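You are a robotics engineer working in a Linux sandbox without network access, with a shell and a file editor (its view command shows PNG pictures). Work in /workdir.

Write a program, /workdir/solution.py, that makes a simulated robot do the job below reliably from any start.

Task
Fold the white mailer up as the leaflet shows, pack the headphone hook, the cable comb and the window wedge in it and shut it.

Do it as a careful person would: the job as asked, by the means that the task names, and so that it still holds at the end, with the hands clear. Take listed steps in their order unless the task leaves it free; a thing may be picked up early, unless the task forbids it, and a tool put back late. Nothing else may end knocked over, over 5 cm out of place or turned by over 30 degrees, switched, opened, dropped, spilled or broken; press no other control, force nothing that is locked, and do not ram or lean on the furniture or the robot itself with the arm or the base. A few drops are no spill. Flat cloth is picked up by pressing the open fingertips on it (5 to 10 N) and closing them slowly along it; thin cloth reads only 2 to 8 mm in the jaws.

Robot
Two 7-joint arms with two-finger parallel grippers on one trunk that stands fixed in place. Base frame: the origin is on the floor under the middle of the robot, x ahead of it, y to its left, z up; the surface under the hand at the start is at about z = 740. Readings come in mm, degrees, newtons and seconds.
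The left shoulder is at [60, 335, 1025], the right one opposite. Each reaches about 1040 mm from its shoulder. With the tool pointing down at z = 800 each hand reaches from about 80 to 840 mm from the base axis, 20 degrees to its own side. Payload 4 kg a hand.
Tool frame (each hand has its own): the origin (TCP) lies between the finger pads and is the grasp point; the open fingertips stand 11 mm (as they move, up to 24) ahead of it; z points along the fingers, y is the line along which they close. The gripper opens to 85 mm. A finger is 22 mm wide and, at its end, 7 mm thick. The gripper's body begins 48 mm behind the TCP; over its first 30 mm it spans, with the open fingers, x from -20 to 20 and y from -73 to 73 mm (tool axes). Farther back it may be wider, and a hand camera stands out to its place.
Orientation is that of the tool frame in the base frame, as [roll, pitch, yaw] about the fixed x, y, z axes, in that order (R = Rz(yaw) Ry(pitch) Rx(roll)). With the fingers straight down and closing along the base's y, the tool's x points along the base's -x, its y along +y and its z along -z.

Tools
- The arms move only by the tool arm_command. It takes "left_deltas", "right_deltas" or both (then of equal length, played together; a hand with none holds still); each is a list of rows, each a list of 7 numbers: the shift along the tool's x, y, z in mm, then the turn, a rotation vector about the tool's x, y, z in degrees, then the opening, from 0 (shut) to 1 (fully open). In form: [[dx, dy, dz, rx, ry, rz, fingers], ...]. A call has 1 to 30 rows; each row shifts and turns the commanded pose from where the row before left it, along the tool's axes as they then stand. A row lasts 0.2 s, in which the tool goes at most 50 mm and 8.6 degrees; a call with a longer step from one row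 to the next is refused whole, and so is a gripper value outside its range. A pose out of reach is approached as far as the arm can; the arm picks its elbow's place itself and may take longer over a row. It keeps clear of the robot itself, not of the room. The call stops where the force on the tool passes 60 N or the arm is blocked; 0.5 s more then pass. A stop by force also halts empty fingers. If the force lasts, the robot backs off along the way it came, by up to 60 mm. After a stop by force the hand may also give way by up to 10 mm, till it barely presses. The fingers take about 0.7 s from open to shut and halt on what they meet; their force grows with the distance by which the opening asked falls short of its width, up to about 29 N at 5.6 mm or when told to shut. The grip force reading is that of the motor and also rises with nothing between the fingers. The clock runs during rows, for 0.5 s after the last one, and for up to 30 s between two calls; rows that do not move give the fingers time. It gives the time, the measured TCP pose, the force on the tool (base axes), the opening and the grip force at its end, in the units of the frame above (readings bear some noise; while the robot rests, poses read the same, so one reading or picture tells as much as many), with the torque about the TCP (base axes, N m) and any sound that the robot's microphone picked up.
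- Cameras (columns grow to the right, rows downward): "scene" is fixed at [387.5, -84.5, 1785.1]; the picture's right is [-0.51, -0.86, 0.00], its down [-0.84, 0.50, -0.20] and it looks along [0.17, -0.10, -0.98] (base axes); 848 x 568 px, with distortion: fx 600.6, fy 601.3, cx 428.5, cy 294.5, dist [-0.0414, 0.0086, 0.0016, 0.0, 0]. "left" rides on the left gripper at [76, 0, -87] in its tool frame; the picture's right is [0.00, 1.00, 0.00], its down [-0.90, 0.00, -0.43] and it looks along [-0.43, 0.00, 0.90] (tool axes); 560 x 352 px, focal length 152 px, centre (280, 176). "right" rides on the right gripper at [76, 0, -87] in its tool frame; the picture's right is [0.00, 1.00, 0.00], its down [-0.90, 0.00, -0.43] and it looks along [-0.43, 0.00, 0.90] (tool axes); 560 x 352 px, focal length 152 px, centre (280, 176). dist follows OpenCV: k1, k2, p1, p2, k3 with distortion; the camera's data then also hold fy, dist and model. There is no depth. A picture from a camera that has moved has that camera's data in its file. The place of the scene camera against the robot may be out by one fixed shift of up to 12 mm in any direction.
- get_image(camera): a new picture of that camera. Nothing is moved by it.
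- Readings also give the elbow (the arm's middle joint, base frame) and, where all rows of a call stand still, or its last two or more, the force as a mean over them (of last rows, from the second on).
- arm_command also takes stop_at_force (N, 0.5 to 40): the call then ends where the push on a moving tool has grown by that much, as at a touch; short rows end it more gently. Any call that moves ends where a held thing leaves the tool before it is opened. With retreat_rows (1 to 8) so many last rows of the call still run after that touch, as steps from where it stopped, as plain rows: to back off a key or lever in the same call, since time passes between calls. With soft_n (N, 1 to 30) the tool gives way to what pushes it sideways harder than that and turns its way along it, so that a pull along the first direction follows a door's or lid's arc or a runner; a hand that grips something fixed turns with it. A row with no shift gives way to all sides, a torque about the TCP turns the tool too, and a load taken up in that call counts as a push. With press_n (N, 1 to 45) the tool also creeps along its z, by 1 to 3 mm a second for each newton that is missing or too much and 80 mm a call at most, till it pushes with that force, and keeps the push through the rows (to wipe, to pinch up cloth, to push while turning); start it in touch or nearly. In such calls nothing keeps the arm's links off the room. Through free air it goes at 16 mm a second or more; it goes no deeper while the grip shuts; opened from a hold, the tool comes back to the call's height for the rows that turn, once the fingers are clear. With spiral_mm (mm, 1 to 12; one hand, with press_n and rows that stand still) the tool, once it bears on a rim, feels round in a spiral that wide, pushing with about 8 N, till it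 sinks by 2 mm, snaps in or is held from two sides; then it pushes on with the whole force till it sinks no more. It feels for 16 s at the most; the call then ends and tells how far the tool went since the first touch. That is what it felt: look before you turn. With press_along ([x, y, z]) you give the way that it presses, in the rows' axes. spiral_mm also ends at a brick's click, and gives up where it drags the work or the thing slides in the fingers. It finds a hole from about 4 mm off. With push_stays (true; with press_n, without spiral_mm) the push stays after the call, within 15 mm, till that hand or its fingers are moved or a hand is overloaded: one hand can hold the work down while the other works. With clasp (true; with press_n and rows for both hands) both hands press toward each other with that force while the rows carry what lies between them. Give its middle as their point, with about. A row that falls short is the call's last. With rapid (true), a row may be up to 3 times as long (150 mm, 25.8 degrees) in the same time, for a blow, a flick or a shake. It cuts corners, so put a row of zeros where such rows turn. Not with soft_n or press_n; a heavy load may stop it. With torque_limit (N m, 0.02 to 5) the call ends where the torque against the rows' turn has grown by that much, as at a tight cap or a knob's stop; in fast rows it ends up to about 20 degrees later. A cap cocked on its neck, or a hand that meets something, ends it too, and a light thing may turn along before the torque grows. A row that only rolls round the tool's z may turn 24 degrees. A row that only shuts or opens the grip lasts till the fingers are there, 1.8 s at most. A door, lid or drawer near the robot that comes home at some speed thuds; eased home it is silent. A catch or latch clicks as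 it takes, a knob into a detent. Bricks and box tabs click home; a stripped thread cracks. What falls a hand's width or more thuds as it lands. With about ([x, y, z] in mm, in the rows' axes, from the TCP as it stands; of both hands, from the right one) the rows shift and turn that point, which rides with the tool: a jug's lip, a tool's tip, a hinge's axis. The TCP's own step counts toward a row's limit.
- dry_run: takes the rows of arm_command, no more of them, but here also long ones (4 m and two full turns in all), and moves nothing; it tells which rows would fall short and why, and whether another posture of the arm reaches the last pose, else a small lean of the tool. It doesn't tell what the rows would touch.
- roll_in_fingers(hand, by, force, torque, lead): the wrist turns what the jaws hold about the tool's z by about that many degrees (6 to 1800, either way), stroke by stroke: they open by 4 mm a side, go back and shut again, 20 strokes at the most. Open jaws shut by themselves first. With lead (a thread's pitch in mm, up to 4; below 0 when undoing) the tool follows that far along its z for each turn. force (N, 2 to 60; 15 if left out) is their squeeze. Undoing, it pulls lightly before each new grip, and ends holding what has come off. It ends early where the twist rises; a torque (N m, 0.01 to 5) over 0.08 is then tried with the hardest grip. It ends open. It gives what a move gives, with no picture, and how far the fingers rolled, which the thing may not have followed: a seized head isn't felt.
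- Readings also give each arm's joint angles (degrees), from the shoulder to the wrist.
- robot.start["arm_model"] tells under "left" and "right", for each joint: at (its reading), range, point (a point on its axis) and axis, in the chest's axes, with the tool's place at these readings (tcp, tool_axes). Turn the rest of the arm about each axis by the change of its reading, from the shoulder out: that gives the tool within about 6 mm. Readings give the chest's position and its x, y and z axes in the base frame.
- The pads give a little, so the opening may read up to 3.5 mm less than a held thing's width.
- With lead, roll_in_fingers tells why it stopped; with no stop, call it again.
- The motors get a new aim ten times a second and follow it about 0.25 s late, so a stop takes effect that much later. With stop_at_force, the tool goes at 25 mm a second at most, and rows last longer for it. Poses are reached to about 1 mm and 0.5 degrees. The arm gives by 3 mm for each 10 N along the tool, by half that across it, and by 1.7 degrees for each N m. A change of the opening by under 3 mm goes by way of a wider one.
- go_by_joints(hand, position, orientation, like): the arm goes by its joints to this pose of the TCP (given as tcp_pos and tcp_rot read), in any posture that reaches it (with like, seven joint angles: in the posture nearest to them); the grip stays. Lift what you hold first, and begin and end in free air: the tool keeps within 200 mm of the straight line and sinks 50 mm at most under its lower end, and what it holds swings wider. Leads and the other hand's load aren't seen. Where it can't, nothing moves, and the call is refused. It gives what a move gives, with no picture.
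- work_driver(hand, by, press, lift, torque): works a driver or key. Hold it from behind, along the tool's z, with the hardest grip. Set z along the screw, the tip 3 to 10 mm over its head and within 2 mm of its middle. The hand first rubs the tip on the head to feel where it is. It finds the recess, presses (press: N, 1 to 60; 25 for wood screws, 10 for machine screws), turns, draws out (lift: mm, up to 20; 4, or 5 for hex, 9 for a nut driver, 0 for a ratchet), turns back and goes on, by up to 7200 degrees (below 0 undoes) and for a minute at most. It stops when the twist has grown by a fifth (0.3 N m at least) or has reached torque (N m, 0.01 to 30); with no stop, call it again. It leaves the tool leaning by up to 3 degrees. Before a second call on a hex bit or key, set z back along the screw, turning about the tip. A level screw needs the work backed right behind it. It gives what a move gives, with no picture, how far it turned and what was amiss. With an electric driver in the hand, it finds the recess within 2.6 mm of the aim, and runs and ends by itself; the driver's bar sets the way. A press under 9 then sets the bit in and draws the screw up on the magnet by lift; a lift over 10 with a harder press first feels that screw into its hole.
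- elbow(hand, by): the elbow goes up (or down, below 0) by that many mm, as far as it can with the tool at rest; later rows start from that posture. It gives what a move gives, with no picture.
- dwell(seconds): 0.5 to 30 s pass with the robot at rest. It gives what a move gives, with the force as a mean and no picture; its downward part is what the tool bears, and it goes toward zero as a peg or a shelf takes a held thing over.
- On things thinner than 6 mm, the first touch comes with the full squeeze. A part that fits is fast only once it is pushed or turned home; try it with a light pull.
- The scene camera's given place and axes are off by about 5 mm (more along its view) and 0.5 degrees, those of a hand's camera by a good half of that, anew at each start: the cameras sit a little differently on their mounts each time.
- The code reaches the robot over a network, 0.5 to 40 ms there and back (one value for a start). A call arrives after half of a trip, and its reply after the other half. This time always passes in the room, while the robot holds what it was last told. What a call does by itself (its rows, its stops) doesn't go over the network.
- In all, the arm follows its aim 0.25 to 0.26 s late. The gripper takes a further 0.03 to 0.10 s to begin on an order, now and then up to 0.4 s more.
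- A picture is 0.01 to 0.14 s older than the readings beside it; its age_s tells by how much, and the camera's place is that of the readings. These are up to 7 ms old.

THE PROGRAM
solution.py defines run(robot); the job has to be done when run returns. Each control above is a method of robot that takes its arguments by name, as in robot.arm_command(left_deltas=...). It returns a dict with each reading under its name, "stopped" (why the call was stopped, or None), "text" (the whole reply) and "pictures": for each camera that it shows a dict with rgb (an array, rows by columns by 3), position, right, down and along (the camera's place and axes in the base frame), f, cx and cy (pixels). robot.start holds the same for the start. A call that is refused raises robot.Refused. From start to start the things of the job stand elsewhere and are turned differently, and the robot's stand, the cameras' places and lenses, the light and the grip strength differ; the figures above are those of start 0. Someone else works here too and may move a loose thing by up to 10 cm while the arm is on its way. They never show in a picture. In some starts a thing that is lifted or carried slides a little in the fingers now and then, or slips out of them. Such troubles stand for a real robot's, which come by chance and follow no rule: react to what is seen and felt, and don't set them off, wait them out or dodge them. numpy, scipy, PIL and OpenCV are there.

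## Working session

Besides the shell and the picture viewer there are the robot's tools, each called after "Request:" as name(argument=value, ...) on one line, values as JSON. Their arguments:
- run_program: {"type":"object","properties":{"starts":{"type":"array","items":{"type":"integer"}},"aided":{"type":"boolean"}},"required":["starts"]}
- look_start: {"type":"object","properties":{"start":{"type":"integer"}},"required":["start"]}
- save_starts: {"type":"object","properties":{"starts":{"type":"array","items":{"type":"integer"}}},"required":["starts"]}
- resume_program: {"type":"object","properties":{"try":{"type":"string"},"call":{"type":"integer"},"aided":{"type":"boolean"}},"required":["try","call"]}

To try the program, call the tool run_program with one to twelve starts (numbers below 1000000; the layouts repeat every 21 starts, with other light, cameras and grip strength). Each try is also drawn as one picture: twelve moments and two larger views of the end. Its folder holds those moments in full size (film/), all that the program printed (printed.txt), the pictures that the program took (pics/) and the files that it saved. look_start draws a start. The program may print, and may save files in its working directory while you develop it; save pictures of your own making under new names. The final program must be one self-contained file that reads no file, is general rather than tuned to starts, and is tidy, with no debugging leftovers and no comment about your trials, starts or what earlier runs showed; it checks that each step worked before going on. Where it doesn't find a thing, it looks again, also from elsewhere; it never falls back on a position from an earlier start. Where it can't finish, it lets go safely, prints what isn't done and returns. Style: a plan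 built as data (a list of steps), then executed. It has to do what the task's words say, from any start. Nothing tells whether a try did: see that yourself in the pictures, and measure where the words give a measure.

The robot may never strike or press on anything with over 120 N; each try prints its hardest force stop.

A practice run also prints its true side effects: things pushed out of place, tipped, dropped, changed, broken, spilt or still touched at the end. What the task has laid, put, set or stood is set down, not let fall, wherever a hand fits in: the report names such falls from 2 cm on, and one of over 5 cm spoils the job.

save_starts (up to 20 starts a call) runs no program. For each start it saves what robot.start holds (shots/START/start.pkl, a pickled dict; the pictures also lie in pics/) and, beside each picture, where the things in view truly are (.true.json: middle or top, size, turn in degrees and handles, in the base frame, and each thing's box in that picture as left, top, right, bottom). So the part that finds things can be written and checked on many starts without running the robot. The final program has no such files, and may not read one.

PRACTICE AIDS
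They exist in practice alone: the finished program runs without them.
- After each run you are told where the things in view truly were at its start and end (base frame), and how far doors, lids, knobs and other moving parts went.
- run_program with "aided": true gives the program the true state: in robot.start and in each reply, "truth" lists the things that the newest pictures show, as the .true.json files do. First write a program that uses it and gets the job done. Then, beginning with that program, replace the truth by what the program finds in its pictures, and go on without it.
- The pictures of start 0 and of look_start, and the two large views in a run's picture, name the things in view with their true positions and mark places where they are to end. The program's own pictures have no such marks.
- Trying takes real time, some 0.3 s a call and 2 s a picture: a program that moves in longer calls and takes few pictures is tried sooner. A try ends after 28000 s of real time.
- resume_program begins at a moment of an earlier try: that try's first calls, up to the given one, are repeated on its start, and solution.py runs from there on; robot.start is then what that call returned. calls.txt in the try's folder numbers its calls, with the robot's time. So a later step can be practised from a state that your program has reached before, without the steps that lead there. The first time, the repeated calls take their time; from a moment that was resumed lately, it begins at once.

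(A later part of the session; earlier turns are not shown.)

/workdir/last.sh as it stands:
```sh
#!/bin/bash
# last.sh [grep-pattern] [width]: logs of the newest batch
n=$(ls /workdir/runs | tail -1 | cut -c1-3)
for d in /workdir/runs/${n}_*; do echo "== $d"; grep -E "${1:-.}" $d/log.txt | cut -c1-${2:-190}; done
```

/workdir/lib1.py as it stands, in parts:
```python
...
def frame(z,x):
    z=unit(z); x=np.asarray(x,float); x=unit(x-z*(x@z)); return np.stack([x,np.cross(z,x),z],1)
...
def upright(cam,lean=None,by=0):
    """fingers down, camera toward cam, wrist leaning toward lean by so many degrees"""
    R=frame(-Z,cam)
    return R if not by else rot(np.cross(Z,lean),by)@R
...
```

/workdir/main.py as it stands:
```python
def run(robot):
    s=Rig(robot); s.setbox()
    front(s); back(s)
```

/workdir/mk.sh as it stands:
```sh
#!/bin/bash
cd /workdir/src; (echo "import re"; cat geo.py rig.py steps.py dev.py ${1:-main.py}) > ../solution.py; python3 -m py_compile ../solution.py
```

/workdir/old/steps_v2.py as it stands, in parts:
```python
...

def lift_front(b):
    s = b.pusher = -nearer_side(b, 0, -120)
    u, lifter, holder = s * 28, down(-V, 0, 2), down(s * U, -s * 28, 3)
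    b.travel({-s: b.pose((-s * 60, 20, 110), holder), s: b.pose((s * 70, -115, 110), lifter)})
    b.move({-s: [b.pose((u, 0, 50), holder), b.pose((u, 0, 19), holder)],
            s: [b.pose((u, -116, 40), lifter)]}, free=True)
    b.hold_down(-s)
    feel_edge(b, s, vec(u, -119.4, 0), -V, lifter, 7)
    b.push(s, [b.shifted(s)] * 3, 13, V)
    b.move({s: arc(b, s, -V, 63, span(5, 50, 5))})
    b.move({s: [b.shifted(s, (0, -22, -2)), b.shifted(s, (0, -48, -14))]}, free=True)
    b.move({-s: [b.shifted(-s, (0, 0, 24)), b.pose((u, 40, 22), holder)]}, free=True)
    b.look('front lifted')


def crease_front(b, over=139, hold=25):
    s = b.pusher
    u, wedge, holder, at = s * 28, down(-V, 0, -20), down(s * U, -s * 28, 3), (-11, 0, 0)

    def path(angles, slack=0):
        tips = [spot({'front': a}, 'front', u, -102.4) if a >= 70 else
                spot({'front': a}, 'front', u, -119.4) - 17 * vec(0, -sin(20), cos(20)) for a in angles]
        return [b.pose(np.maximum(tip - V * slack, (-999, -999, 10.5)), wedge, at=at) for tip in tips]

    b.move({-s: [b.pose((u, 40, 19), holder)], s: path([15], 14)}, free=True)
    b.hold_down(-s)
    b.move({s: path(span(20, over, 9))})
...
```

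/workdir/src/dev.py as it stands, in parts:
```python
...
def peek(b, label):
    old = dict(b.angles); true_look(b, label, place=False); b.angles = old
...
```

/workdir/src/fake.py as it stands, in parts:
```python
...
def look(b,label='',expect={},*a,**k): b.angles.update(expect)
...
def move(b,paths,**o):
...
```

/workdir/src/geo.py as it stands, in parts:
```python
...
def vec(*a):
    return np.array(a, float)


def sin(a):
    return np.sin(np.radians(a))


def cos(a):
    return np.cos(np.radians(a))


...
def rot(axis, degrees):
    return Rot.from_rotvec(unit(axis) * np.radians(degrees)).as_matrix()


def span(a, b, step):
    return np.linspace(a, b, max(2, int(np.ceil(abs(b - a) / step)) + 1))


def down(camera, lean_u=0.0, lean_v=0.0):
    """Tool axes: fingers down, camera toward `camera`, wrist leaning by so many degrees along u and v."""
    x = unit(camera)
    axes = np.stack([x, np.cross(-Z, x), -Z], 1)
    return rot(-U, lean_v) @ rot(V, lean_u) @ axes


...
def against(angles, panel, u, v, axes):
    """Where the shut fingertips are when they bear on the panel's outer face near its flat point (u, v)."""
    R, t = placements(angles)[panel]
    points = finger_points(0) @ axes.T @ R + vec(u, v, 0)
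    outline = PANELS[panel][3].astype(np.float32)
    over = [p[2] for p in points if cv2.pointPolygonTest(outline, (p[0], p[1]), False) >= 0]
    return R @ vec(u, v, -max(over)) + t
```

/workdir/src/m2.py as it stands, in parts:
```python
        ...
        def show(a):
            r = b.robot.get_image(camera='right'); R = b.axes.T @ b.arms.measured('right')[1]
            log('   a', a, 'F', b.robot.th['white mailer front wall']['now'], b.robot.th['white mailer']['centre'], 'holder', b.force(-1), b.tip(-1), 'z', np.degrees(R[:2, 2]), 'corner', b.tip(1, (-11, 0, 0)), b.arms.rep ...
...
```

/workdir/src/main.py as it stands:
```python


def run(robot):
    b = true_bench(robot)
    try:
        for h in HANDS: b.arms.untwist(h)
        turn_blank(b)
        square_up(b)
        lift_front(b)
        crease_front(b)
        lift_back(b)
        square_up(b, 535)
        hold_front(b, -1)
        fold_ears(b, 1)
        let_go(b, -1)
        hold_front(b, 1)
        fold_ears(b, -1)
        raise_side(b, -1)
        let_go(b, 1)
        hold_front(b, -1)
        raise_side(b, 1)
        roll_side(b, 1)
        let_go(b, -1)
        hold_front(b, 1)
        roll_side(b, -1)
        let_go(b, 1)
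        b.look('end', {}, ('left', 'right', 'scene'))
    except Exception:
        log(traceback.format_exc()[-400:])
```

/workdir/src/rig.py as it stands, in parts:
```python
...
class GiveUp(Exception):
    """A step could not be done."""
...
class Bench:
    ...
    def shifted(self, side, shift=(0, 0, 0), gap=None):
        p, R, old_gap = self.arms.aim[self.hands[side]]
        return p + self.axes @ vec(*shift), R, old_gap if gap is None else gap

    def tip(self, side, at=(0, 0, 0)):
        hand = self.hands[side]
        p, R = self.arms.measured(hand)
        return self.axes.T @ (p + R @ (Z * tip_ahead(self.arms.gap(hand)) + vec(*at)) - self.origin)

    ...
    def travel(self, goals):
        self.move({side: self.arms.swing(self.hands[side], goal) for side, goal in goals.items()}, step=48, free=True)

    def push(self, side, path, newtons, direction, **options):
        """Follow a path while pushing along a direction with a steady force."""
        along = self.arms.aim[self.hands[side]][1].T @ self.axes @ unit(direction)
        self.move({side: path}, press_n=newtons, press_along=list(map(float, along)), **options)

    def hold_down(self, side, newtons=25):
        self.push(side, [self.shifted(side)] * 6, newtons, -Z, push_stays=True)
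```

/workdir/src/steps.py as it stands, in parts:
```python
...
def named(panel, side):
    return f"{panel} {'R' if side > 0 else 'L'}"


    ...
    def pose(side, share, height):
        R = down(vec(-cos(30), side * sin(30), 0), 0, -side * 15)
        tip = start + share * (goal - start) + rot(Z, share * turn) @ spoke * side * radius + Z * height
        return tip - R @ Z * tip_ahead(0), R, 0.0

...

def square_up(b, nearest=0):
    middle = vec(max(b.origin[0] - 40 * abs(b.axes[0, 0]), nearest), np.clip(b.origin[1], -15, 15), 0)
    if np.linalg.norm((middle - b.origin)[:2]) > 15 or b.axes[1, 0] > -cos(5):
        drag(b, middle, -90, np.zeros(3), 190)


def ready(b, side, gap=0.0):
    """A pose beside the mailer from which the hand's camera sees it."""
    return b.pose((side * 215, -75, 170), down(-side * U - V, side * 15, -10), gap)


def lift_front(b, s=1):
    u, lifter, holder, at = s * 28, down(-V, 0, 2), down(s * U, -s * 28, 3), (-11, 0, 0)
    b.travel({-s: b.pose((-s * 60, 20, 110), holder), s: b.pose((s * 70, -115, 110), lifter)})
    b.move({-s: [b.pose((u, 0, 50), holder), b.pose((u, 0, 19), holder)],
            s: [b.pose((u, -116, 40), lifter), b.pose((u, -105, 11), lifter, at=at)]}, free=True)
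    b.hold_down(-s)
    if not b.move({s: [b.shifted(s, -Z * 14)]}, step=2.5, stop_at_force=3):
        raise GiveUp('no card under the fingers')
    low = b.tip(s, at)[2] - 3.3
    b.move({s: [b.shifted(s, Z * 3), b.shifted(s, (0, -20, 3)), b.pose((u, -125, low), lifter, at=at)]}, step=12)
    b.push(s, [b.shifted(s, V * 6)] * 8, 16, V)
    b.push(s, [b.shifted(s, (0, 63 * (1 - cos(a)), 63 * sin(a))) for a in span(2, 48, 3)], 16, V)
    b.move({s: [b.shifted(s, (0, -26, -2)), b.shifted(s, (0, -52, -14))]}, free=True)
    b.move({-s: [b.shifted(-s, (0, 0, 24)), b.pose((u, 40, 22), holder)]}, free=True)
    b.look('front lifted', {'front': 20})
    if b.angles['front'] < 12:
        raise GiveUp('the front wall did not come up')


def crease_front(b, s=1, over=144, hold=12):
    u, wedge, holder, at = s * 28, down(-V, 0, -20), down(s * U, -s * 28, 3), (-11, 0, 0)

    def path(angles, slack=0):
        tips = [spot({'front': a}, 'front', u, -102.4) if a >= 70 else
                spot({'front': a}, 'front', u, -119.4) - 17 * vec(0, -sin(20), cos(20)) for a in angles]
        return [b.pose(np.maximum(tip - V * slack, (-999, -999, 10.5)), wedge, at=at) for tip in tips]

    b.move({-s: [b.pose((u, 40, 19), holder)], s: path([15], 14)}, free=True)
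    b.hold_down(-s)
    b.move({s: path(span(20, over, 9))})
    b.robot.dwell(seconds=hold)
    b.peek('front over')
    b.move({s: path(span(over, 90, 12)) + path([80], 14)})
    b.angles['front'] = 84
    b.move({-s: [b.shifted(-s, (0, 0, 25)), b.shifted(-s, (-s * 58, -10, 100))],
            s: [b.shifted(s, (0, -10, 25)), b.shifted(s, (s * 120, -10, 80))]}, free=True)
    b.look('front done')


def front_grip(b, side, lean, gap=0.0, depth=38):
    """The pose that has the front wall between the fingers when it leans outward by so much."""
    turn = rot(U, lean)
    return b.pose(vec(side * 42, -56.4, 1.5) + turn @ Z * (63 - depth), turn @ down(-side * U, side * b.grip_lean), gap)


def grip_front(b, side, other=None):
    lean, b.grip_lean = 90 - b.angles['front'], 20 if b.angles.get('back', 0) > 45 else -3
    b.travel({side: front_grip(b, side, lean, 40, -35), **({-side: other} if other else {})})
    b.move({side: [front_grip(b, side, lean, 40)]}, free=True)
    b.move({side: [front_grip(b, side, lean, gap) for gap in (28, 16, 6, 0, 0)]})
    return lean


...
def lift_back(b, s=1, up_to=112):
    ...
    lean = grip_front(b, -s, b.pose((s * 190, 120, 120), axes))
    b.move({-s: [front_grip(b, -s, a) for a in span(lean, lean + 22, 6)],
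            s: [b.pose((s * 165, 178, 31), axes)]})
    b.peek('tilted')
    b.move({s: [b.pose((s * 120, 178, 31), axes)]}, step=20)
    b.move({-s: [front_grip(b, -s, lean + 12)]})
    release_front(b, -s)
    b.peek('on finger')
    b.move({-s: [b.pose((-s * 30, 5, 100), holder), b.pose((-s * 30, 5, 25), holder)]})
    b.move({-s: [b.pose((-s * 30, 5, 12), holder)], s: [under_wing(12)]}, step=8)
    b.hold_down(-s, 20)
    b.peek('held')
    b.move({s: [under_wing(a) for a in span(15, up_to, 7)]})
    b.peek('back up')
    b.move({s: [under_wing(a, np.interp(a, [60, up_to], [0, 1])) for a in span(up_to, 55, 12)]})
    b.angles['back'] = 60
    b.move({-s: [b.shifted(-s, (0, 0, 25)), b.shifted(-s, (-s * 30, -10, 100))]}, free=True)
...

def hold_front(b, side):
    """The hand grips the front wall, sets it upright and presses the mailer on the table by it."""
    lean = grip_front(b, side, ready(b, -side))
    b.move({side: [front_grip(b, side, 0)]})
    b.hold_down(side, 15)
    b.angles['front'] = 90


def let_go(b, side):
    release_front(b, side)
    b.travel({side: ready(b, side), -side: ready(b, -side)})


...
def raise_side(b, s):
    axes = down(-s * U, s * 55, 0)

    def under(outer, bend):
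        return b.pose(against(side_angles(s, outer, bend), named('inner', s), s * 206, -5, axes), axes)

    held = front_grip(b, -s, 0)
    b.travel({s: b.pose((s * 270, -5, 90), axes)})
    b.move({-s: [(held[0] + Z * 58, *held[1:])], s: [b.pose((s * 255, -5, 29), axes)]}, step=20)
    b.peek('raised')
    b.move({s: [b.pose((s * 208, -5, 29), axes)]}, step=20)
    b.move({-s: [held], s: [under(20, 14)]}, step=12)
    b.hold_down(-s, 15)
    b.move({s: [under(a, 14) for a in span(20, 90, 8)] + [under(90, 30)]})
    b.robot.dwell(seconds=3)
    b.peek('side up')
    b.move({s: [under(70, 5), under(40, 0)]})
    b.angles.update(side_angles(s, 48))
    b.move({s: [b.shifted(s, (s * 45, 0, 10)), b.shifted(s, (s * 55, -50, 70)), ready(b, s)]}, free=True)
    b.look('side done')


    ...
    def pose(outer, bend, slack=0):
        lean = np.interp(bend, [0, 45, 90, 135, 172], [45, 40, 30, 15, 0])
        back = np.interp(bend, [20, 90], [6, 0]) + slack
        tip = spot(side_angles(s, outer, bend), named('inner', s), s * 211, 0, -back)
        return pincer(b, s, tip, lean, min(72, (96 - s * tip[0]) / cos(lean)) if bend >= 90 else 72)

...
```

```bash
cd /workdir
python3 - <<'E'
p='/workdir/src/steps.py'; s=open(p).read()
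a=s.index("def square_up"); e=s.index("def ready")
s=s[:a]+s[e:]
a=s.index("def lift_front"); e=s.index("def crease_front")
s=s[:a]+'''def lift_front(b):
    s = b.pusher = -1 if (b.origin - b.axes @ V * 120)[1] < 0 else 1
    u, lifter, holder, at = s * 28, down(-V, 0, 1), down(s * U, -s * 28, 3), (-11, 0, 0)
    b.travel({-s: b.pose((-s * 60, 20, 110), holder), s: b.pose((s * 70, -115, 110), lifter)})
    b.move({-s: [b.pose((u, 18, 50), holder), b.pose((u, 18, 19), holder)],
            s: [b.pose((u, -116, 40), lifter), b.pose((u, -105, 11), lifter, at=at)]}, free=True)
    b.hold_down(-s, 30, -V * 9)
    if not b.move({s: [b.shifted(s, -Z * 14)]}, step=2.5, stop_at_force=3):
        raise GiveUp('no card under the fingers')
    low = b.tip(s, at)[2] - 3.0
    b.move({s: [b.shifted(s, Z * 3), b.shifted(s, (0, -24, 3)), b.pose((u, -129, low), lifter, at=at)]}, step=12)
    b.push(s, [b.shifted(s, V * min(3 * row, 12)) for row in range(1, 12)], 22, V)
    edge = b.tip(s, at)[1]
    for start, end in ((0, 21), (21, 48)):
        b.push(s, [b.shifted(s, 63 * vec(0, cos(start) - cos(a), sin(a) - sin(start))) for a in span(start, end, 3)], 18, V)
        b.peek('lifting')
        if b.tip(s, at)[1] > edge + 63 * (1 - cos(end)) + 9:
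            break
    b.move({s: [b.shifted(s, (0, -28, -2)), b.shifted(s, (0, -54, -8))]}, free=True)
    b.move({-s: [b.shifted(-s, (0, 5, 26)), b.pose((u, 40, 24), holder)]}, free=True)
    b.look('front lifted', {'front': 20})
    if b.angles['front'] < 12:
        raise GiveUp('the front wall did not come up')


'''+s[e:]
s=s.replace("def crease_front(b, s=1, over=144, hold=12):\n","def crease_front(b, over=144, hold=6):\n    s = b.pusher\n")
a=s.index("def front_grip"); e=s.index("    b.move({-s: [b.pose((-s * 30, 5, 100), holder)")
s=s[:a]+'''def grip_front(b, side, lean, other):
    """The hand takes the front wall between its fingers and sets it upright."""
    axes, top = down(-side * U, side * lean), -56.4 - 45 * cos(b.angles['front'])
    b.travel({side: b.pose((side * 42, top, 100), axes, 45), -side: other})
    b.move({side: [b.pose((side * 42, top, 26), axes, 45)]}, free=True)
    b.move({side: [b.pose((side * 42, np.interp(gap, [12, 45], [-56.4, top]), 26), axes, gap) for gap in (32, 20, 8, 0, 0)]})
    b.angles['front'] = 90


def release_front(b, side):
    axes = b.axes.T @ b.arms.aim[b.hands[side]][1]
    b.move({side: [b.shifted(side, Z * 3, 14), b.shifted(side, Z * 8, 36), b.shifted(side, Z * 8 - axes @ Z * 70, 36)]}, free=True)


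def carried(b, side, turn, pivot, shift=(0, 0, 0)):
    """The hand's pose after a turn about a point and a shift, both in the mailer's frame."""
    p, R, gap = b.arms.aim[b.hands[side]]
    turn, pivot = b.axes @ turn @ b.axes.T, b.origin + b.axes @ vec(*pivot)
    return pivot + turn @ (p - pivot) + b.axes @ vec(*shift), turn @ R, gap


def slide(b, side, x):
    """The hand slides the mailer by its front wall till it stands square before the robot, at this distance."""
    turn = -90 - np.degrees(np.arctan2(b.axes[1, 0], b.axes[0, 0]))
    shift = b.axes.T @ (vec(x, np.clip(b.origin[1], -15, 15), b.origin[2]) - b.origin)
    if abs(turn) > 3 or np.linalg.norm(shift) > 8:
        b.move({side: [carried(b, side, rot(Z, f * turn), (0, 0, 0), f * shift) for f in np.linspace(0, 1, 8)]}, step=20)
        b.origin, b.axes = b.origin + b.axes @ shift, rot(Z, turn) @ b.axes
    b.look('slid')


def lift_back(b, up_to=112):
    s = b.pusher
    axes = down(-s * U, s * 55, -15)
    holder = down(s * U, -s * 20, -15)

    def under_wing(a, load=1.0):
        angles = {'back': a, 'lid': 9 * load, named('wing', s): 9 * load}
        return b.pose(against(angles, named('wing', s), s * 117, 184, axes), axes)

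    grip_front(b, -s, -8, ready(b, s))
    slide(b, -s, b.origin[0] - 10 - 40 * abs(b.axes[0, 0]))
    b.travel({s: b.pose((s * 200, 150, 110), axes)})
    level = b.shifted(-s)
    b.move({-s: [carried(b, -s, rot(-s * V, a), (-s * 150, 0, 0)) for a in (4, 8, 11)],
            s: [b.pose((s * 175, 170, 58), axes)]})
    b.peek('tilted')
    b.move({s: [b.pose((s * 160, 178, 44), axes), b.pose((s * 117, 182, 17), axes)]}, step=20)
    b.move({-s: [level], s: [b.pose((s * 117, 182, 19), axes)]}, step=10)
    release_front(b, -s)
    b.peek('on finger')
'''+s[e:]
a=s.index("def hold_front"); e=s.index("def let_go")
s=s[:a]+'''def hold_front(b, side):
    """The hand grips the front wall and presses the mailer on the table by it."""
    grip_front(b, side, 20, ready(b, -side))
    slide(b, side, max(b.origin[0], 535))
    b.level = b.shifted(side)
    b.hold_down(side, 15)


'''+s[e:]
s=s.replace("""    held = front_grip(b, -s, 0)
    b.travel({s: b.pose((s * 270, -5, 90), axes)})
    b.move({-s: [(held[0] + Z * 58, *held[1:])], s: [b.pose((s * 255, -5, 29), axes)]}, step=20)
    b.peek('raised')
    b.move({s: [b.pose((s * 208, -5, 29), axes)]}, step=20)
    b.move({-s: [held], s: [under(20, 14)]}, step=12)
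""","""    b.travel({s: b.pose((s * 280, -5, 100), axes)})
    b.move({-s: [b.level]})
    b.move({-s: [carried(b, -s, rot(-s * V, a), (-s * 105, 0, 0)) for a in (4, 8, 11)],
            s: [b.pose((s * 258, -5, 55), axes)]}, step=20)
    b.peek('raised')
    b.move({s: [b.pose((s * 204, -5, 22), axes)]}, step=20)
    b.move({-s: [b.level], s: [under(16, 8)]}, step=8)
""")
open(p,'w').write(s)
p='/workdir/src/rig.py'; s=open(p).read()
s=s.replace("""    def hold_down(self, side, newtons=25):
        self.push(side, [self.shifted(side)] * 6, newtons, -Z, push_stays=True)""","""    def hold_down(self, side, newtons=25, brace=(0, 0, 0)):
        self.push(side, [self.shifted(side)] * 5 + [self.shifted(side, brace)] * 2, newtons, -Z, push_stays=True)""")
open(p,'w').write(s)
p='/workdir/src/main.py'; s=open(p).read()
s=s.replace("        square_up(b)\n","").replace("        square_up(b, 535)\n","")
open(p,'w').write(s)
E
./mk.sh; cd src; C=1 OMP_NUM_THREADS=1 python3 -u fake.py 2>&1 | sed 's/\[roll_side: joint=.(.7@...)\]//; s/\[fold_ears: joint=.(.7@...)\]//' | cut -c1-260
```

```text
0 t=226   
1 t=226 
2 t=226   
3 t=226  [lift_back: short=-25(l@420) joint=0(l7@420)] 
4 t=223   
5 t=223   
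6 t=226  [lift_back: short=-16(l@420) joint=0(l7@420)]  
7 t=223   
8 t=250  
   crease_front@355  HANDS 17 link-link 15/16
   crease_front@358  HANDS 17 link-link 0/8
   roll_side@541  HANDS 16 cam-link 3/17
   roll_side@541  HANDS 17 link-cam 3/17
9 t=226 
10 t=227  [lift_back: joint=0(l7@432)]  
11 t=223  
12 t=226  [lift_back: short=-29(l@420) joint=0(l7@420)] 
13 t=226  [lift_back: joint=2(r7@432)]  
14 t=224   
15 t=223   
16 t=224  
17 t=223 
18 t=226  [lift_back: joint=0(l7@432)]  
19 t=227   
20 t=225   
```

```bash
cd /workdir; sed -n '420p;432p' solution.py; cat src/kin.py | tail -22
```

```text
    b.move({s: [under_wing(a) for a in span(15, up_to, 7)]})
    b.move({s: [under_wing(a, np.interp(a, [60, up_to], [0, 1])) for a in span(60, over, 7)]})
        return R@s.tcp+t,R@s.R,np.array(P),np.array(A)
    def go(s,p,R,it=12):
        for _ in range(it):
            x,Q,P,A=s.fk(s.q); e=np.r_[(p-x)/300,Rot.from_matrix(R@Q.T).as_rotvec()]
            if np.abs(e).max()<5e-4: break
            J=np.vstack([np.cross(A,x-P).T/300,A.T]); mid=s.rng.mean(1); half=np.diff(s.rng)[:,0]/2
            near=np.clip((np.abs(s.q-mid)-(half-15))/15,0,1)*np.sign(s.q-mid)
            Ji=J.T@np.linalg.inv(J@J.T+1e-4*np.eye(6)); dq=Ji@e-(np.eye(7)-Ji@J)@near*0.03
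            dq*=min(1,0.2/np.abs(dq).max()); s.q=np.clip(s.q+np.degrees(dq),*s.rng.T)
        x,Q,P,A=s.fk(s.q); s.P=P
        return np.linalg.norm(p-x),np.degrees(Rot.from_matrix(R@Q.T).magnitude())
    def margin(s):
        m=np.minimum(s.q-s.rng[:,0],s.rng[:,1]-s.q); m[3]=min(m[3],(s.q[3]-15)); return m
if __name__=='__main__':
    st=pickle.load(open('../shots/9/start.pkl','rb')); d=pickle.load(open('../runs/017_start9/look020.pkl','rb'))['reply']
    for h in ('left','right'):
        k=Kin(st,h); x,Q,P,A=k.fk(np.array(d[h+'_joint angles'])); print(x,d[h+'_tcp_pos'],Rot.from_matrix(Q).as_euler('xyz',degrees=True),d[h+'_tcp_rot'])
        p0,R0=k.fk(k.q)[:2]; p1=np.array(d[h+'_tcp_pos']); R1=Rot.from_euler('xyz',d[h+'_tcp_rot'],degrees=True).as_matrix()
        rv=Rot.from_matrix(R0.T@R1).as_rotvec()
        if h=='left': rv=rv*(1 if True else -1)
        for f in np.linspace(0,1,30): e=k.go(p0+f*(p1-p0),R0@Rot.from_rotvec(f*rv).as_matrix())
        print(e,k.q.round(0),d[h+'_joint angles'])
```

```bash
cd /workdir; python3 - <<'E'
p='/workdir/src/steps.py'; s=open(p).read()
s=s.replace("""        return b.pose(against(angles, named('wing', s), s * 117, 184, axes), axes)""","""        axes = down(-s * U, s * np.interp(a, [40, 90], [55, 50]), np.interp(a, [20, 110], [-15, 15]))
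        return b.pose(against(angles, named('wing', s), s * 117, 184, axes), axes)""")
open(p,'w').write(s)
E
./mk.sh; cd src; C=1 OMP_NUM_THREADS=1 python3 -u fake.py 2>&1 | sed 's/\[roll_side: joint=.(.7@...)\]//; s/\[fold_ears: joint=.(.7@...)\]//' | grep -E '\[|@' | cut -c1-260
```

```text
   crease_front@355  HANDS 17 link-link 15/16
   crease_front@358  HANDS 17 link-link 0/8
   roll_side@542  HANDS 16 cam-link 3/17
   roll_side@542  HANDS 17 link-cam 3/17
12 t=226  [lift_back: joint=4(l7@413)]  
```

Request:
run_program(starts=[9,12,5], aided=true)

```text
start 9: the program ran to its end; ended at 63 s after 53 calls; force stops 0; side effects: none; picture: runs/023_start9/film.png
truly, at the start (base frame, mm): white mailer middle [506.0, 53.0, 741.0], turned -90.0 degrees; headphone hook middle [598.0, -248.0, 748.0], turned 156.0 degrees; white mailer inside top [510.0, 53.0, 743.0], turned -90.0 degrees; cable comb middle [725.0, 258.0, 748.0], turned -5.0 degrees; window wedge middle [635.0, -130.0, 748.0], turned 28.0 degrees; white mailer left front ear middle [419.0, 168.0, 741.0], turned to -0.0 degrees (shut 90.0, open 0.0); white mailer right inner wall middle [507.0, -141.0, 741.0], turned to 0.0 degrees (shut 90.0, open 0.0); white mailer left outer wall middle [505.0, 178.0, 741.0], turned to -0.0 degrees (shut 90.0, open 0.0); white mailer front wall middle [418.0, 53.0, 741.0], turned to 0.0 degrees (shut 90.0, open 0.0); white mailer left wall top middle [505.0, 213.0, 741.0], turned to 0.0 degrees (shut 90.0, open 0.0); white mailer right wall top middle [507.0, -107.0, 741.0], turned to 0.0 degrees (shut 90.0, open 0.0); white mailer left inner wall middle [505.0, 247.0, 741.0], turned to 0.0 degrees (shut 90.0, open 0.0); white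 mailer right outer wall middle [507.0, -72.0, 741.0], turned to -0.0 degrees (shut 90.0, open 0.0); white mailer left back ear middle [592.0, 169.0, 741.0], turned to 0.0 degrees (shut 90.0, open 0.0); white mailer right front ear middle [420.0, -62.0, 741.0], turned to -0.0 degrees (shut 90.0, open 0.0); white mailer back wall middle [594.0, 54.0, 741.0], turned to -0.0 degrees (shut 90.0, open 0.0)
truly, at the end (base frame, mm): white mailer middle [505.0, 20.0, 741.0], turned -88.0 degrees; headphone hook middle [598.0, -248.0, 748.0], turned 156.0 degrees; white mailer inside top [509.0, 20.0, 743.0], turned -88.0 degrees; cable comb middle [725.0, 258.0, 748.0], turned -5.0 degrees; window wedge middle [635.0, -130.0, 748.0], turned 28.0 degrees; white mailer right lid wing middle [684.0, -78.0, 746.0], turned to 10.3 degrees (shut 90.0, open 0.0); white mailer left front ear middle [437.0, 132.0, 771.0], turned to -0.9 degrees (shut 90.0, open 0.0); white mailer front wall middle [442.0, 17.0, 772.0], turned to 77.3 degrees (shut 90.0, open 0.0); white mailer right back ear middle [596.0, -92.0, 742.0], turned to 0.4 degrees (shut 90.0, open 0.0); white mailer left outer wall middle [500.0, 145.0, 742.0], turned to 0.7 degrees (shut 90.0, open 0.0); white mailer left wall top middle [498.0, 179.0, 742.0], turned to 1.1 degrees (shut 90.0, open 0.0); white mailer left back ear middle [587.0, 138.0, 743.0], turned to 1.3 degrees (shut 90.0, open 0.0); white mailer back wall middle [593.0, 23.0, 742.0], turned to 0.9 degrees (shut 90.0, open 0.0); white mailer left inner wall middle [497.0, 214.0, 744.0], turned to 1.1 degrees (shut 90.0, open 0.0); white mailer lid middle [679.0, 27.0, 742.0], turned to -1.2 degrees (shut 90.0, open 0.0); white mailer right wall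 top middle [512.0, -140.0, 742.0], turned to -0.0 degrees (shut 90.0, open 0.0)
truly, parts that move: white mailer left front ear turns from 90 (shut) to 0 (open) degrees: -0 at the start, -6 to 0.1 on the way, -0.9 at the end; white mailer right inner wall turns from 90 (shut) to 0 (open) degrees: 0 at the start, 0 to 0 on the way, -0 at the end; white mailer left outer wall turns from 90 (shut) to 0 (open) degrees: -0 at the start, -0 to 2.6 on the way, 0.7 at the end; white mailer front wall turns from 90 (shut) to 0 (open) degrees: 0 at the start, 0 to 137.8 on the way, 77.3 at the end; white mailer left wall top turns from 90 (shut) to 0 (open) degrees: 0 at the start, -0.1 to 5.3 on the way, 1.1 at the end; white mailer right wall top turns from 90 (shut) to 0 (open) degrees: 0 at the start, -0.1 to 0 on the way, -0 at the end; white mailer left inner wall turns from 90 (shut) to 0 (open) degrees: 0 at the start, 0 to 3 on the way, 1.1 at the end; white mailer right outer wall turns from 90 (shut) to 0 (open) degrees: -0 at the start, -0 to 0.8 on the way, 0.1 at the end

start 12: the program ran to its end; ended at 27 s after 7 calls; force stops 1, the hardest at 60 N; side effects: od mailer is still touched; picture: runs/023_start12/film.png
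truly, at the start (base frame, mm): white mailer middle [428.0, -5.0, 741.0], turned -81.0 degrees; headphone hook middle [621.0, -182.0, 748.0], turned 178.0 degrees; white mailer inside top [432.0, -4.0, 743.0], turned -81.0 degrees; cable comb middle [664.0, 193.0, 748.0], turned -92.0 degrees; window wedge middle [427.0, -323.0, 748.0], turned 177.0 degrees; white mailer left back ear middle [496.0, 122.0, 741.0], turned to 0.0 degrees (shut 90.0, open 0.0); white mailer left lid wing middle [585.0, 125.0, 741.0], turned to 0.0 degrees (shut 90.0, open 0.0); white mailer left wall top middle [404.0, 153.0, 741.0], turned to 0.0 degrees (shut 90.0, open 0.0); white mailer left outer wall middle [409.0, 118.0, 741.0], turned to -0.0 degrees (shut 90.0, open 0.0); white mailer left inner wall middle [399.0, 187.0, 741.0], turned to 0.0 degrees (shut 90.0, open 0.0); white mailer back wall middle [515.0, 8.0, 741.0], turned to -0.0 degrees (shut 90.0, open 0.0); white mailer lid middle [601.0, 21.0, 741.0], turned to -0.0 degrees (shut 90.0, open 0.0); white mailer right inner wall middle [457.0, -197.0, 741.0], turned to 0.0 degrees (shut 90.0, open 0.0); white mailer right wall top middle [452.0, -163.0, 741.0], turned to 0.0 degrees (shut 90.0, open 0.0); white mailer tuck flap middle [682.0, 34.0, 741.0], turned to -0.0 degrees (shut 90.0, open 0.0); white mailer left front ear middle [325.0, 96.0, 741.0], turned to -0.0 degrees (shut 90.0, open 0.0)
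truly, at the end (base frame, mm): white mailer middle [440.0, -3.0, 741.0], turned -82.0 degrees; headphone hook middle [621.0, -182.0, 748.0], turned 178.0 degrees; white mailer inside top [443.0, -2.0, 743.0], turned -82.0 degrees; cable comb middle [664.0, 193.0, 748.0], turned -92.0 degrees; window wedge middle [427.0, -323.0, 748.0], turned 177.0 degrees; white mailer front wall middle [353.0, -15.0, 742.0], turned to 0.0 degrees (shut 90.0, open 0.0); white mailer back wall middle [527.0, 10.0, 741.0], turned to -0.0 degrees (shut 90.0, open 0.0); white mailer left front ear middle [337.0, 99.0, 742.0], turned to 0.1 degrees (shut 90.0, open 0.0); white mailer left outer wall middle [422.0, 121.0, 742.0], turned to 0.1 degrees (shut 90.0, open 0.0); white mailer left back ear middle [509.0, 124.0, 742.0], turned to 0.3 degrees (shut 90.0, open 0.0); white mailer left wall top middle [417.0, 156.0, 742.0], turned to -0.0 degrees (shut 90.0, open 0.0); white mailer right outer wall middle [457.0, -126.0, 742.0], turned to 0.6 degrees (shut 90.0, open 0.0); white mailer right front ear middle [370.0, -129.0, 742.0], turned to 0.8 degrees (shut 90.0, open 0.0); white mailer right back ear middle [542.0, -104.0, 742.0], turned to 0.0 degrees (shut 90.0, open 0.0); white mailer lid middle [612.0, 23.0, 741.0], turned to 0.0 degrees (shut 90.0, open 0.0); white mailer left inner wall middle [412.0, 190.0, 742.0], turned to -0.0 degrees (shut 90.0, open 0.0)
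truly, parts that move: white mailer left back ear turns from 90 (shut) to 0 (open) degrees: 0 at the start, 0 to 0.3 on the way, 0.3 at the end; white mailer left lid wing turns from 90 (shut) to 0 (open) degrees: 0 at the start, 0 to 0 on the way, 0 at the end; white mailer left wall top turns from 90 (shut) to 0 (open) degrees: 0 at the start, 0 to 0 on the way, -0 at the end; white mailer left outer wall turns from 90 (shut) to 0 (open) degrees: -0 at the start, -0 to 0.1 on the way, 0.1 at the end; white mailer left inner wall turns from 90 (shut) to 0 (open) degrees: 0 at the start, 0 to 0 on the way, -0 at the end; white mailer back wall turns from 90 (shut) to 0 (open) degrees: -0 at the start, -0 to -0 on the way, -0 at the end; white mailer lid turns from 90 (shut) to 0 (open) degrees: -0 at the start, -0 to -0 on the way, 0 at the end; white mailer right inner wall turns from 90 (shut) to 0 (open) degrees: 0 at the start, 0 to 0 on the way, 0 at the end

start 5: the program ran to its end; ended at 82 s after 54 calls; force stops 0; side effects: none; picture: runs/023_start5/film.png
truly, at the start (base frame, mm): white mailer middle [557.0, -41.0, 741.0], turned -62.0 degrees; headphone hook middle [557.0, -318.0, 748.0], turned -71.0 degrees; white mailer inside top [561.0, -39.0, 743.0], turned -62.0 degrees; cable comb middle [747.0, 212.0, 748.0], turned -49.0 degrees; window wedge middle [684.0, -424.0, 748.0], turned -52.0 degrees; white mailer left inner wall middle [466.0, 131.0, 741.0], turned to 0.0 degrees (shut 90.0, open 0.0); white mailer left wall top middle [482.0, 100.0, 741.0], turned to 0.0 degrees (shut 90.0, open 0.0); white mailer left back ear middle [580.0, 101.0, 741.0], turned to 0.0 degrees (shut 90.0, open 0.0); white mailer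 left outer wall middle [499.0, 70.0, 741.0], turned to -0.0 degrees (shut 90.0, open 0.0); white mailer left lid wing middle [663.0, 134.0, 741.0], turned to 0.0 degrees (shut 90.0, open 0.0); white mailer left front ear middle [427.0, 20.0, 741.0], turned to -0.0 degrees (shut 90.0, open 0.0); white mailer right front ear middle [534.0, -183.0, 741.0], turned to -0.0 degrees (shut 90.0, open 0.0); white mailer back wall middle [635.0, 0.0, 741.0], turned to -0.0 degrees (shut 90.0, open 0.0); white mailer right inner wall middle [648.0, -213.0, 741.0], turned to 0.0 degrees (shut 90.0, open 0.0); white mailer lid middle [711.0, 40.0, 741.0], turned to -0.0 degrees (shut 90.0, open 0.0); white mailer right wall top middle [632.0, -182.0, 741.0], turned to 0.0 degrees (shut 90.0, open 0.0)
truly, at the end (base frame, mm): white mailer middle [534.0, -18.0, 741.0], turned -92.0 degrees; headphone hook middle [557.0, -318.0, 748.0], turned -71.0 degrees; white mailer inside top [538.0, -19.0, 743.0], turned -92.0 degrees; cable comb middle [747.0, 212.0, 748.0], turned -49.0 degrees; window wedge middle [684.0, -424.0, 748.0], turned -52.0 degrees; white mailer left lid wing middle [712.0, 80.0, 746.0], turned to 10.6 degrees (shut 90.0, open 0.0); white mailer right front ear middle [464.0, -131.0, 770.0], turned to -0.9 degrees (shut 90.0, open 0.0); white mailer front wall middle [469.0, -16.0, 772.0], turned to 74.0 degrees (shut 90.0, open 0.0); white mailer left back ear middle [625.0, 93.0, 742.0], turned to 0.1 degrees (shut 90.0, open 0.0); white mailer right outer wall middle [529.0, -143.0, 742.0], turned to 0.7 degrees (shut 90.0, open 0.0); white mailer right wall top middle [528.0, -178.0, 742.0], turned to 1.1 degrees (shut 90.0, open 0.0); white mailer right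 back ear middle [616.0, -137.0, 742.0], turned to 1.3 degrees (shut 90.0, open 0.0); white mailer back wall middle [622.0, -22.0, 742.0], turned to 0.8 degrees (shut 90.0, open 0.0); white mailer right inner wall middle [527.0, -212.0, 744.0], turned to 1.2 degrees (shut 90.0, open 0.0); white mailer lid middle [708.0, -25.0, 742.0], turned to -1.0 degrees (shut 90.0, open 0.0); white mailer left wall top middle [540.0, 141.0, 742.0], turned to -0.0 degrees (shut 90.0, open 0.0)
truly, parts that move: white mailer left inner wall turns from 90 (shut) to 0 (open) degrees: 0 at the start, 0 to 0 on the way, -0 at the end; white mailer left wall top turns from 90 (shut) to 0 (open) degrees: 0 at the start, 0 to 0 on the way, -0 at the end; white mailer left back ear turns from 90 (shut) to 0 (open) degrees: 0 at the start, 0 to 0.1 on the way, 0.1 at the end; white mailer left outer wall turns from 90 (shut) to 0 (open) degrees: -0 at the start, -0 to 0.7 on the way, 0 at the end; white mailer left lid wing turns from 90 (shut) to 0 (open) degrees: 0 at the start, 0 to 13.1 on the way, 10.6 at the end; white mailer left front ear turns from 90 (shut) to 0 (open) degrees: -0 at the start, -5.8 to 0.1 on the way, -0.9 at the end; white mailer right front ear turns from 90 (shut) to 0 (open) degrees: -0 at the start, -5.8 to 0.2 on the way, -0.9 at the end; white mailer back wall turns from 90 (shut) to 0 (open) degrees: -0 at the start, -0.5 to 9.3 on the way, 0.8 at the end
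```

```bash
cd /workdir; ./last.sh 'LOOK|Give|Error|stopped|reach' | sed 's/unseen.*//'
```

```text
== /workdir/runs/023_start12
5 lift_front t=23 |- [ -28.2 -117. 3.2] e[-0.4 -0.9 6. ] F[ 0.6 0.5 -1. ] g0 stopped in row 5 (
7 lift_front t=27 |- [ -29.1 -122.8 0.8] e[-0.9 5.8 0.7] F[0.2 1.3 0.4] g0 stops so far: 1, the hardest at 60 N stopped in row 8 (right hand): the force on the tool passed its limit at 60 N 
    raise GiveUp('the hand met something: ' + str(stopped))
<run_path>.GiveUp: the hand met something: stopped in row 8 (right hand): the force on the tool passed its limit at 60 N (the readings are from after the stop); the commanded pose is now the
== /workdir/runs/023_start5
5 lift_front t=24 |- [ -27.8 -116.8 3. ] e[-0. -1.2 6. ] F[ 0.5 -0.1 0.3] g0 stopped in row 6 (
10 LOOK lifting F=19 | [561.0, -40.0, 741.0] -63.0 0  
13 LOOK lifting F=54 | [561.0, -40.0, 741.0] -63.0 0  
17 LOOK front lifted F=22 | [558.0, -41.0, 741.0] -63.0 0  
23 LOOK front over F=138 feL=-6 feR=-6 | [560.0, -40.0, 741.0] -62.0 0  
27 LOOK front done F=80 | [559.0, -41.0, 741.0] -62.0 0  
33 LOOK slid F=90 | [532.0, -15.0, 741.0] -90.0 0  
37 LOOK tilted F=89 oR=3 tR=4 iR=4 | [531.0, -17.0, 769.0] -90.0 11  
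42 LOOK on finger F=80 wL=3 | [532.0, -17.0, 751.0] -91.0 7  
47 LOOK held F=74 B=9 L=4 wL=13 | [534.0, -18.0, 741.0] -92.0 0  
50 LOOK back up F=74 | [534.0, -18.0, 741.0] -92.0 0  
54 LOOK back lifted F=74 wL=11 | [534.0, -18.0, 741.0] -92.0 0  
    raise GiveUp('the back wall did not come up')
<run_path>.GiveUp: the back wall did not come up
== /workdir/runs/023_start9
4 lift_front t=8 |+ [ 27.1 -114.9 3.2] e[-0.6 0.8 6.4] F[ 0.1 -1.1 -0.1] g0 stopped in row 6 (
9 LOOK lifting F=19 | [514.0, 53.0, 741.0] -90.0 0  
12 LOOK lifting F=52 | [514.0, 53.0, 741.0] -90.0 0  
16 LOOK front lifted F=21 | [510.0, 54.0, 742.0] -90.0 0  
22 LOOK front over F=138 feL=-6 feR=-6 | [512.0, 53.0, 741.0] -90.0 0  
26 LOOK front done F=80 | [512.0, 53.0, 742.0] -90.0 0  
32 LOOK slid F=90 | [504.0, 14.0, 741.0] -90.0 0  
36 LOOK tilted F=90 oL=3 tL=5 iL=3 | [503.0, 18.0, 768.0] -90.0 11  
41 LOOK on finger F=80 wR=3 | [504.0, 17.0, 750.0] -89.0 7  
46 LOOK held F=77 B=9 L=4 wR=13 | [505.0, 19.0, 741.0] -88.0 0  
49 LOOK back up F=77 | [505.0, 19.0, 741.0] -88.0 0  
53 LOOK back lifted F=77 wR=10 | [505.0, 20.0, 741.0] -88.0 0  
    raise GiveUp('the back wall did not come up')
<run_path>.GiveUp: the back wall did not come up
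```

```bash
cd /workdir; sed -n '1,14p;27,60p' runs/023_start9/log.txt | sed 's/unseen.*//' | cut -c1-170 | head -44; head -8 runs/023_start12/log.txt | cut -c1-170; ls runs/023_start9
cat > tmp/show.py <<'E'
import sys,pickle,cv2,numpy as np
# show.py run n1 n2 ... -> tmp/o.png
rows=[]
for n in sys.argv[2:]:
    d=pickle.load(open(f'/workdir/runs/{sys.argv[1]}/look{int(n):03d}.pkl','rb'))
    im=np.hstack([cv2.resize(d['pics'][c]['rgb'],(560,352)) for c in d['pics']])[...,::-1].copy()
    cv2.putText(im,f"{n} {d['label']}",(5,20),0,.6,(0,255,255),2); rows.append(im)
w=max(r.shape[1] for r in rows)
cv2.imwrite('/workdir/tmp/o.png',np.vstack([np.pad(r,((0,0),(0,w-r.shape[1]),(0,0))) for r in rows]))
E
python3 tmp/show.py 023_start9 41 46
```

```text
1 lift_front t=3 |+ [ 70.6 -117.3 112. ] e[ 0.6 -2.3 2. ] F[-0.2 -0.2 0.6] g0 |- [-59.6 20.7 110.1] e[0.5 0.7 0.1] F[-0.8 -0.6 0.1] g0
2 lift_front t=4 |+ [ 27.3 -115.3 10.1] e[-0.6 0.8 -1.1] F[ 0.6 -0. -0.6] g0 |- [29.6 19. 21.3] e[1.5 1. 2.2] F[ 0.6 0.5 -0.2] g0
3 lift_front t=6 |- [29. 18.9 7.4] e[ 0.3 9. -12.4] F[-3.7 4.2 27.6] g0
4 lift_front t=8 |+ [ 27.1 -114.9 3.2] e[-0.6 0.8 6.4] F[ 0.1 -1.1 -0.1] g0 stopped in row 6 (
5 lift_front t=9 |+ [ 28.2 -138.5 -0. ] e[ 0.1 1.5 -0.2] F[1.4 0.8 0.5] g0
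6 lift_front t=12 |+ [ 27.9 -122.2 0.5] e[-0.4 6.5 0.3] F[ 3.4 -20.2 5.6] g0
7 lift_front t=14 |+ [ 27.8 -118.8 20.9] e[ 2. -13. -0.2] F[ 2.6 -17.8 0.7] g0
9 LOOK lifting F=19 | [514.0, 53.0, 741.0] -90.0 0  
10 lift_front t=17 |+ [ 27.8 -99. 49.7] e[ 1.7 -7.8 5. ] F[ 2.9 -12.5 9.1] g0
12 LOOK lifting F=52 | [514.0, 53.0, 741.0] -90.0 0  
13 lift_front t=18 |+ [ 27.6 -144.4 38.8] e[ 1.7 0.5 -0. ] F[ 0.7 0.1 -0.7] g0
14 lift_front t=19 |- [30.1 32.8 13.2] e[ 2.1 -7.2 -10.9] F[0.2 1.1 0.4] g0
16 LOOK front lifted F=21 | [510.0, 54.0, 742.0] -90.0 0  
17 crease_front t=20 |+ [ 28.8 -136.8 7.4] e[ 0.8 -0.6 0.7] F[0.2 0.1 0.1] g0 |- [26.7 40.5 21. ] e[-1.1 0.6 2. ] F[-0.1 -1.1 1. ] g0
33 lift_back t=45 |+ [203.7 149.7 109.9] e[ 3.8 -0.2 -0.1] F[-0.3 0.4 -0.5] g0
34 lift_back t=46 |+ [176.4 170.3 59.1] e[1.4 0.3 1.1] F[ 0.1 -0.1 -1.6] g0 |- [-49.6 -56.9 44.7] e[ 0.5 1.5 -1.1] F[-0.5 -0.8 1.2] g3
36 LOOK tilted F=90 oL=3 tL=5 iL=3 | [503.0, 18.0, 768.0] -90.0 11  
37 lift_back t=48 |+ [117.9 182.8 16.3] e[ 0.9 0.8 -0.7] F[ 0.6 -0.1 0.8] g0
38 lift_back t=49 |+ [117.5 181.4 18.3] e[ 0.5 -0.6 -0.7] F[ 1.1 -0.8 -1.3] g0 |- [-42.8 -58.6 26.5] e[ 0.2 -0.3 0.6] F[0.1 0.4 3.2] g3
39 release_fron t=51 |- [-34. -59.1 104.8] e[-0.9 -0.8 0.5] F[-0.6 -0.6 -0.6] g36
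41 LOOK on finger F=80 wR=3 | [504.0, 17.0, 750.0] -89.0 7  
42 lift_back t=54 |- [-29.6 8.3 26.2] e[0.4 3.2 1.1] F[0.1 0.4 0.8] g0
43 lift_back t=55 |+ [120.3 184. 21.1] e[ 0. -0.7 -0. ] F[-0.2 -0.5 -0.5] g0 |- [-29.1 8.1 13.7] e[0.9 3. 1.6] F[-0.2 0.3 2.1] g0
44 lift_back t=57 |- [-29.5 9. 6.1] e[ 0.5 3.7 -6. ] F[-3.8 -4.5 18.5] g0
46 LOOK held F=77 B=9 L=4 wR=13 | [505.0, 19.0, 741.0] -88.0 0  
47 lift_back t=60 |+ [117.7 2.2 114. ] e[-0.4 -0.6 -3.2] F[-0.2 0.3 0.4] g0
49 LOOK back up F=77 | [505.0, 19.0, 741.0] -88.0 0  
50 lift_back t=62 |+ [117.8 159.8 84.7] e[ 0.8 2.4 -1.8] F[ 0.1 -0.3 0.5] g0
51 lift_back t=64 |- [-59.6 -1.5 94.5] e[-0.4 -1.6 -5.7] F[-0.3 0.1 0.2] g0
53 LOOK back lifted F=77 wR=10 | [505.0, 20.0, 741.0] -88.0 0  
Traceback (most recent call last):
  File "solution.py", line 612, in run
    lift_back(b)
    ~~~~~~~~~^^^
  File "solution.py", line 428, in lift_back
    raise GiveUp('the back wall did not come up')
<run_path>.GiveUp: the back wall did not come up

1 untwist t=16 |+ [373.9 64. 221.1] e[ 0.4 -0.3 -0.6] F[-0.3 0.6 0. ] g85 |- [-143.4 116.6 244.1] e[0. 0. 0.] F[ 0.3 0.2 -0.5] g85
2 lift_front t=18 |+ [ 60. 18.5 111.2] e[-0.1 -1.3 1.2] F[-0.6 0.3 0. ] g0 |- [ -69.5 -113.8 109.7] e[ 0.6 1. -0.3] F[-0.7 -0.1 0.2] g0
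3 lift_front t=20 |+ [-29.5 19.5 18. ] e[-1.5 1.5 -1. ] F[0.8 0.1 0.3] g0 |- [ -27.5 -115.9 11.2] e[ 0.4 0.3 -0. ] F[0.1 0.8 0.3] g0
4 lift_front t=22 |+ [-29.8 19.8 7.5] e[ -1. 9.5 -11.1] F[ 4.1 4. 27.1] g0
5 lift_front t=23 |- [ -28.2 -117. 3.2] e[-0.4 -0.9 6. ] F[ 0.6 0.5 -1. ] g0 stopped in row 5 (
6 lift_front t=25 |- [ -27.3 -140.4 0.1] e[ 0.8 -0.5 -0. ] F[ 1. -0.4 0.1] g0
7 lift_front t=27 |- [ -29.1 -122.8 0.8] e[-0.9 5.8 0.7] F[0.2 1.3 0.4] g0 stops so far: 1, the hardest at 60 N stopped in row 8 (right hand): the force on the tool passe

calls.txt
film
film.png
log.txt
look009.pkl
look012.pkl
look016.pkl
look022.pkl
look026.pkl
look032.pkl
look036.pkl
look041.pkl
look046.pkl
look049.pkl
look053.pkl
pics
printed.txt
solution.py
```

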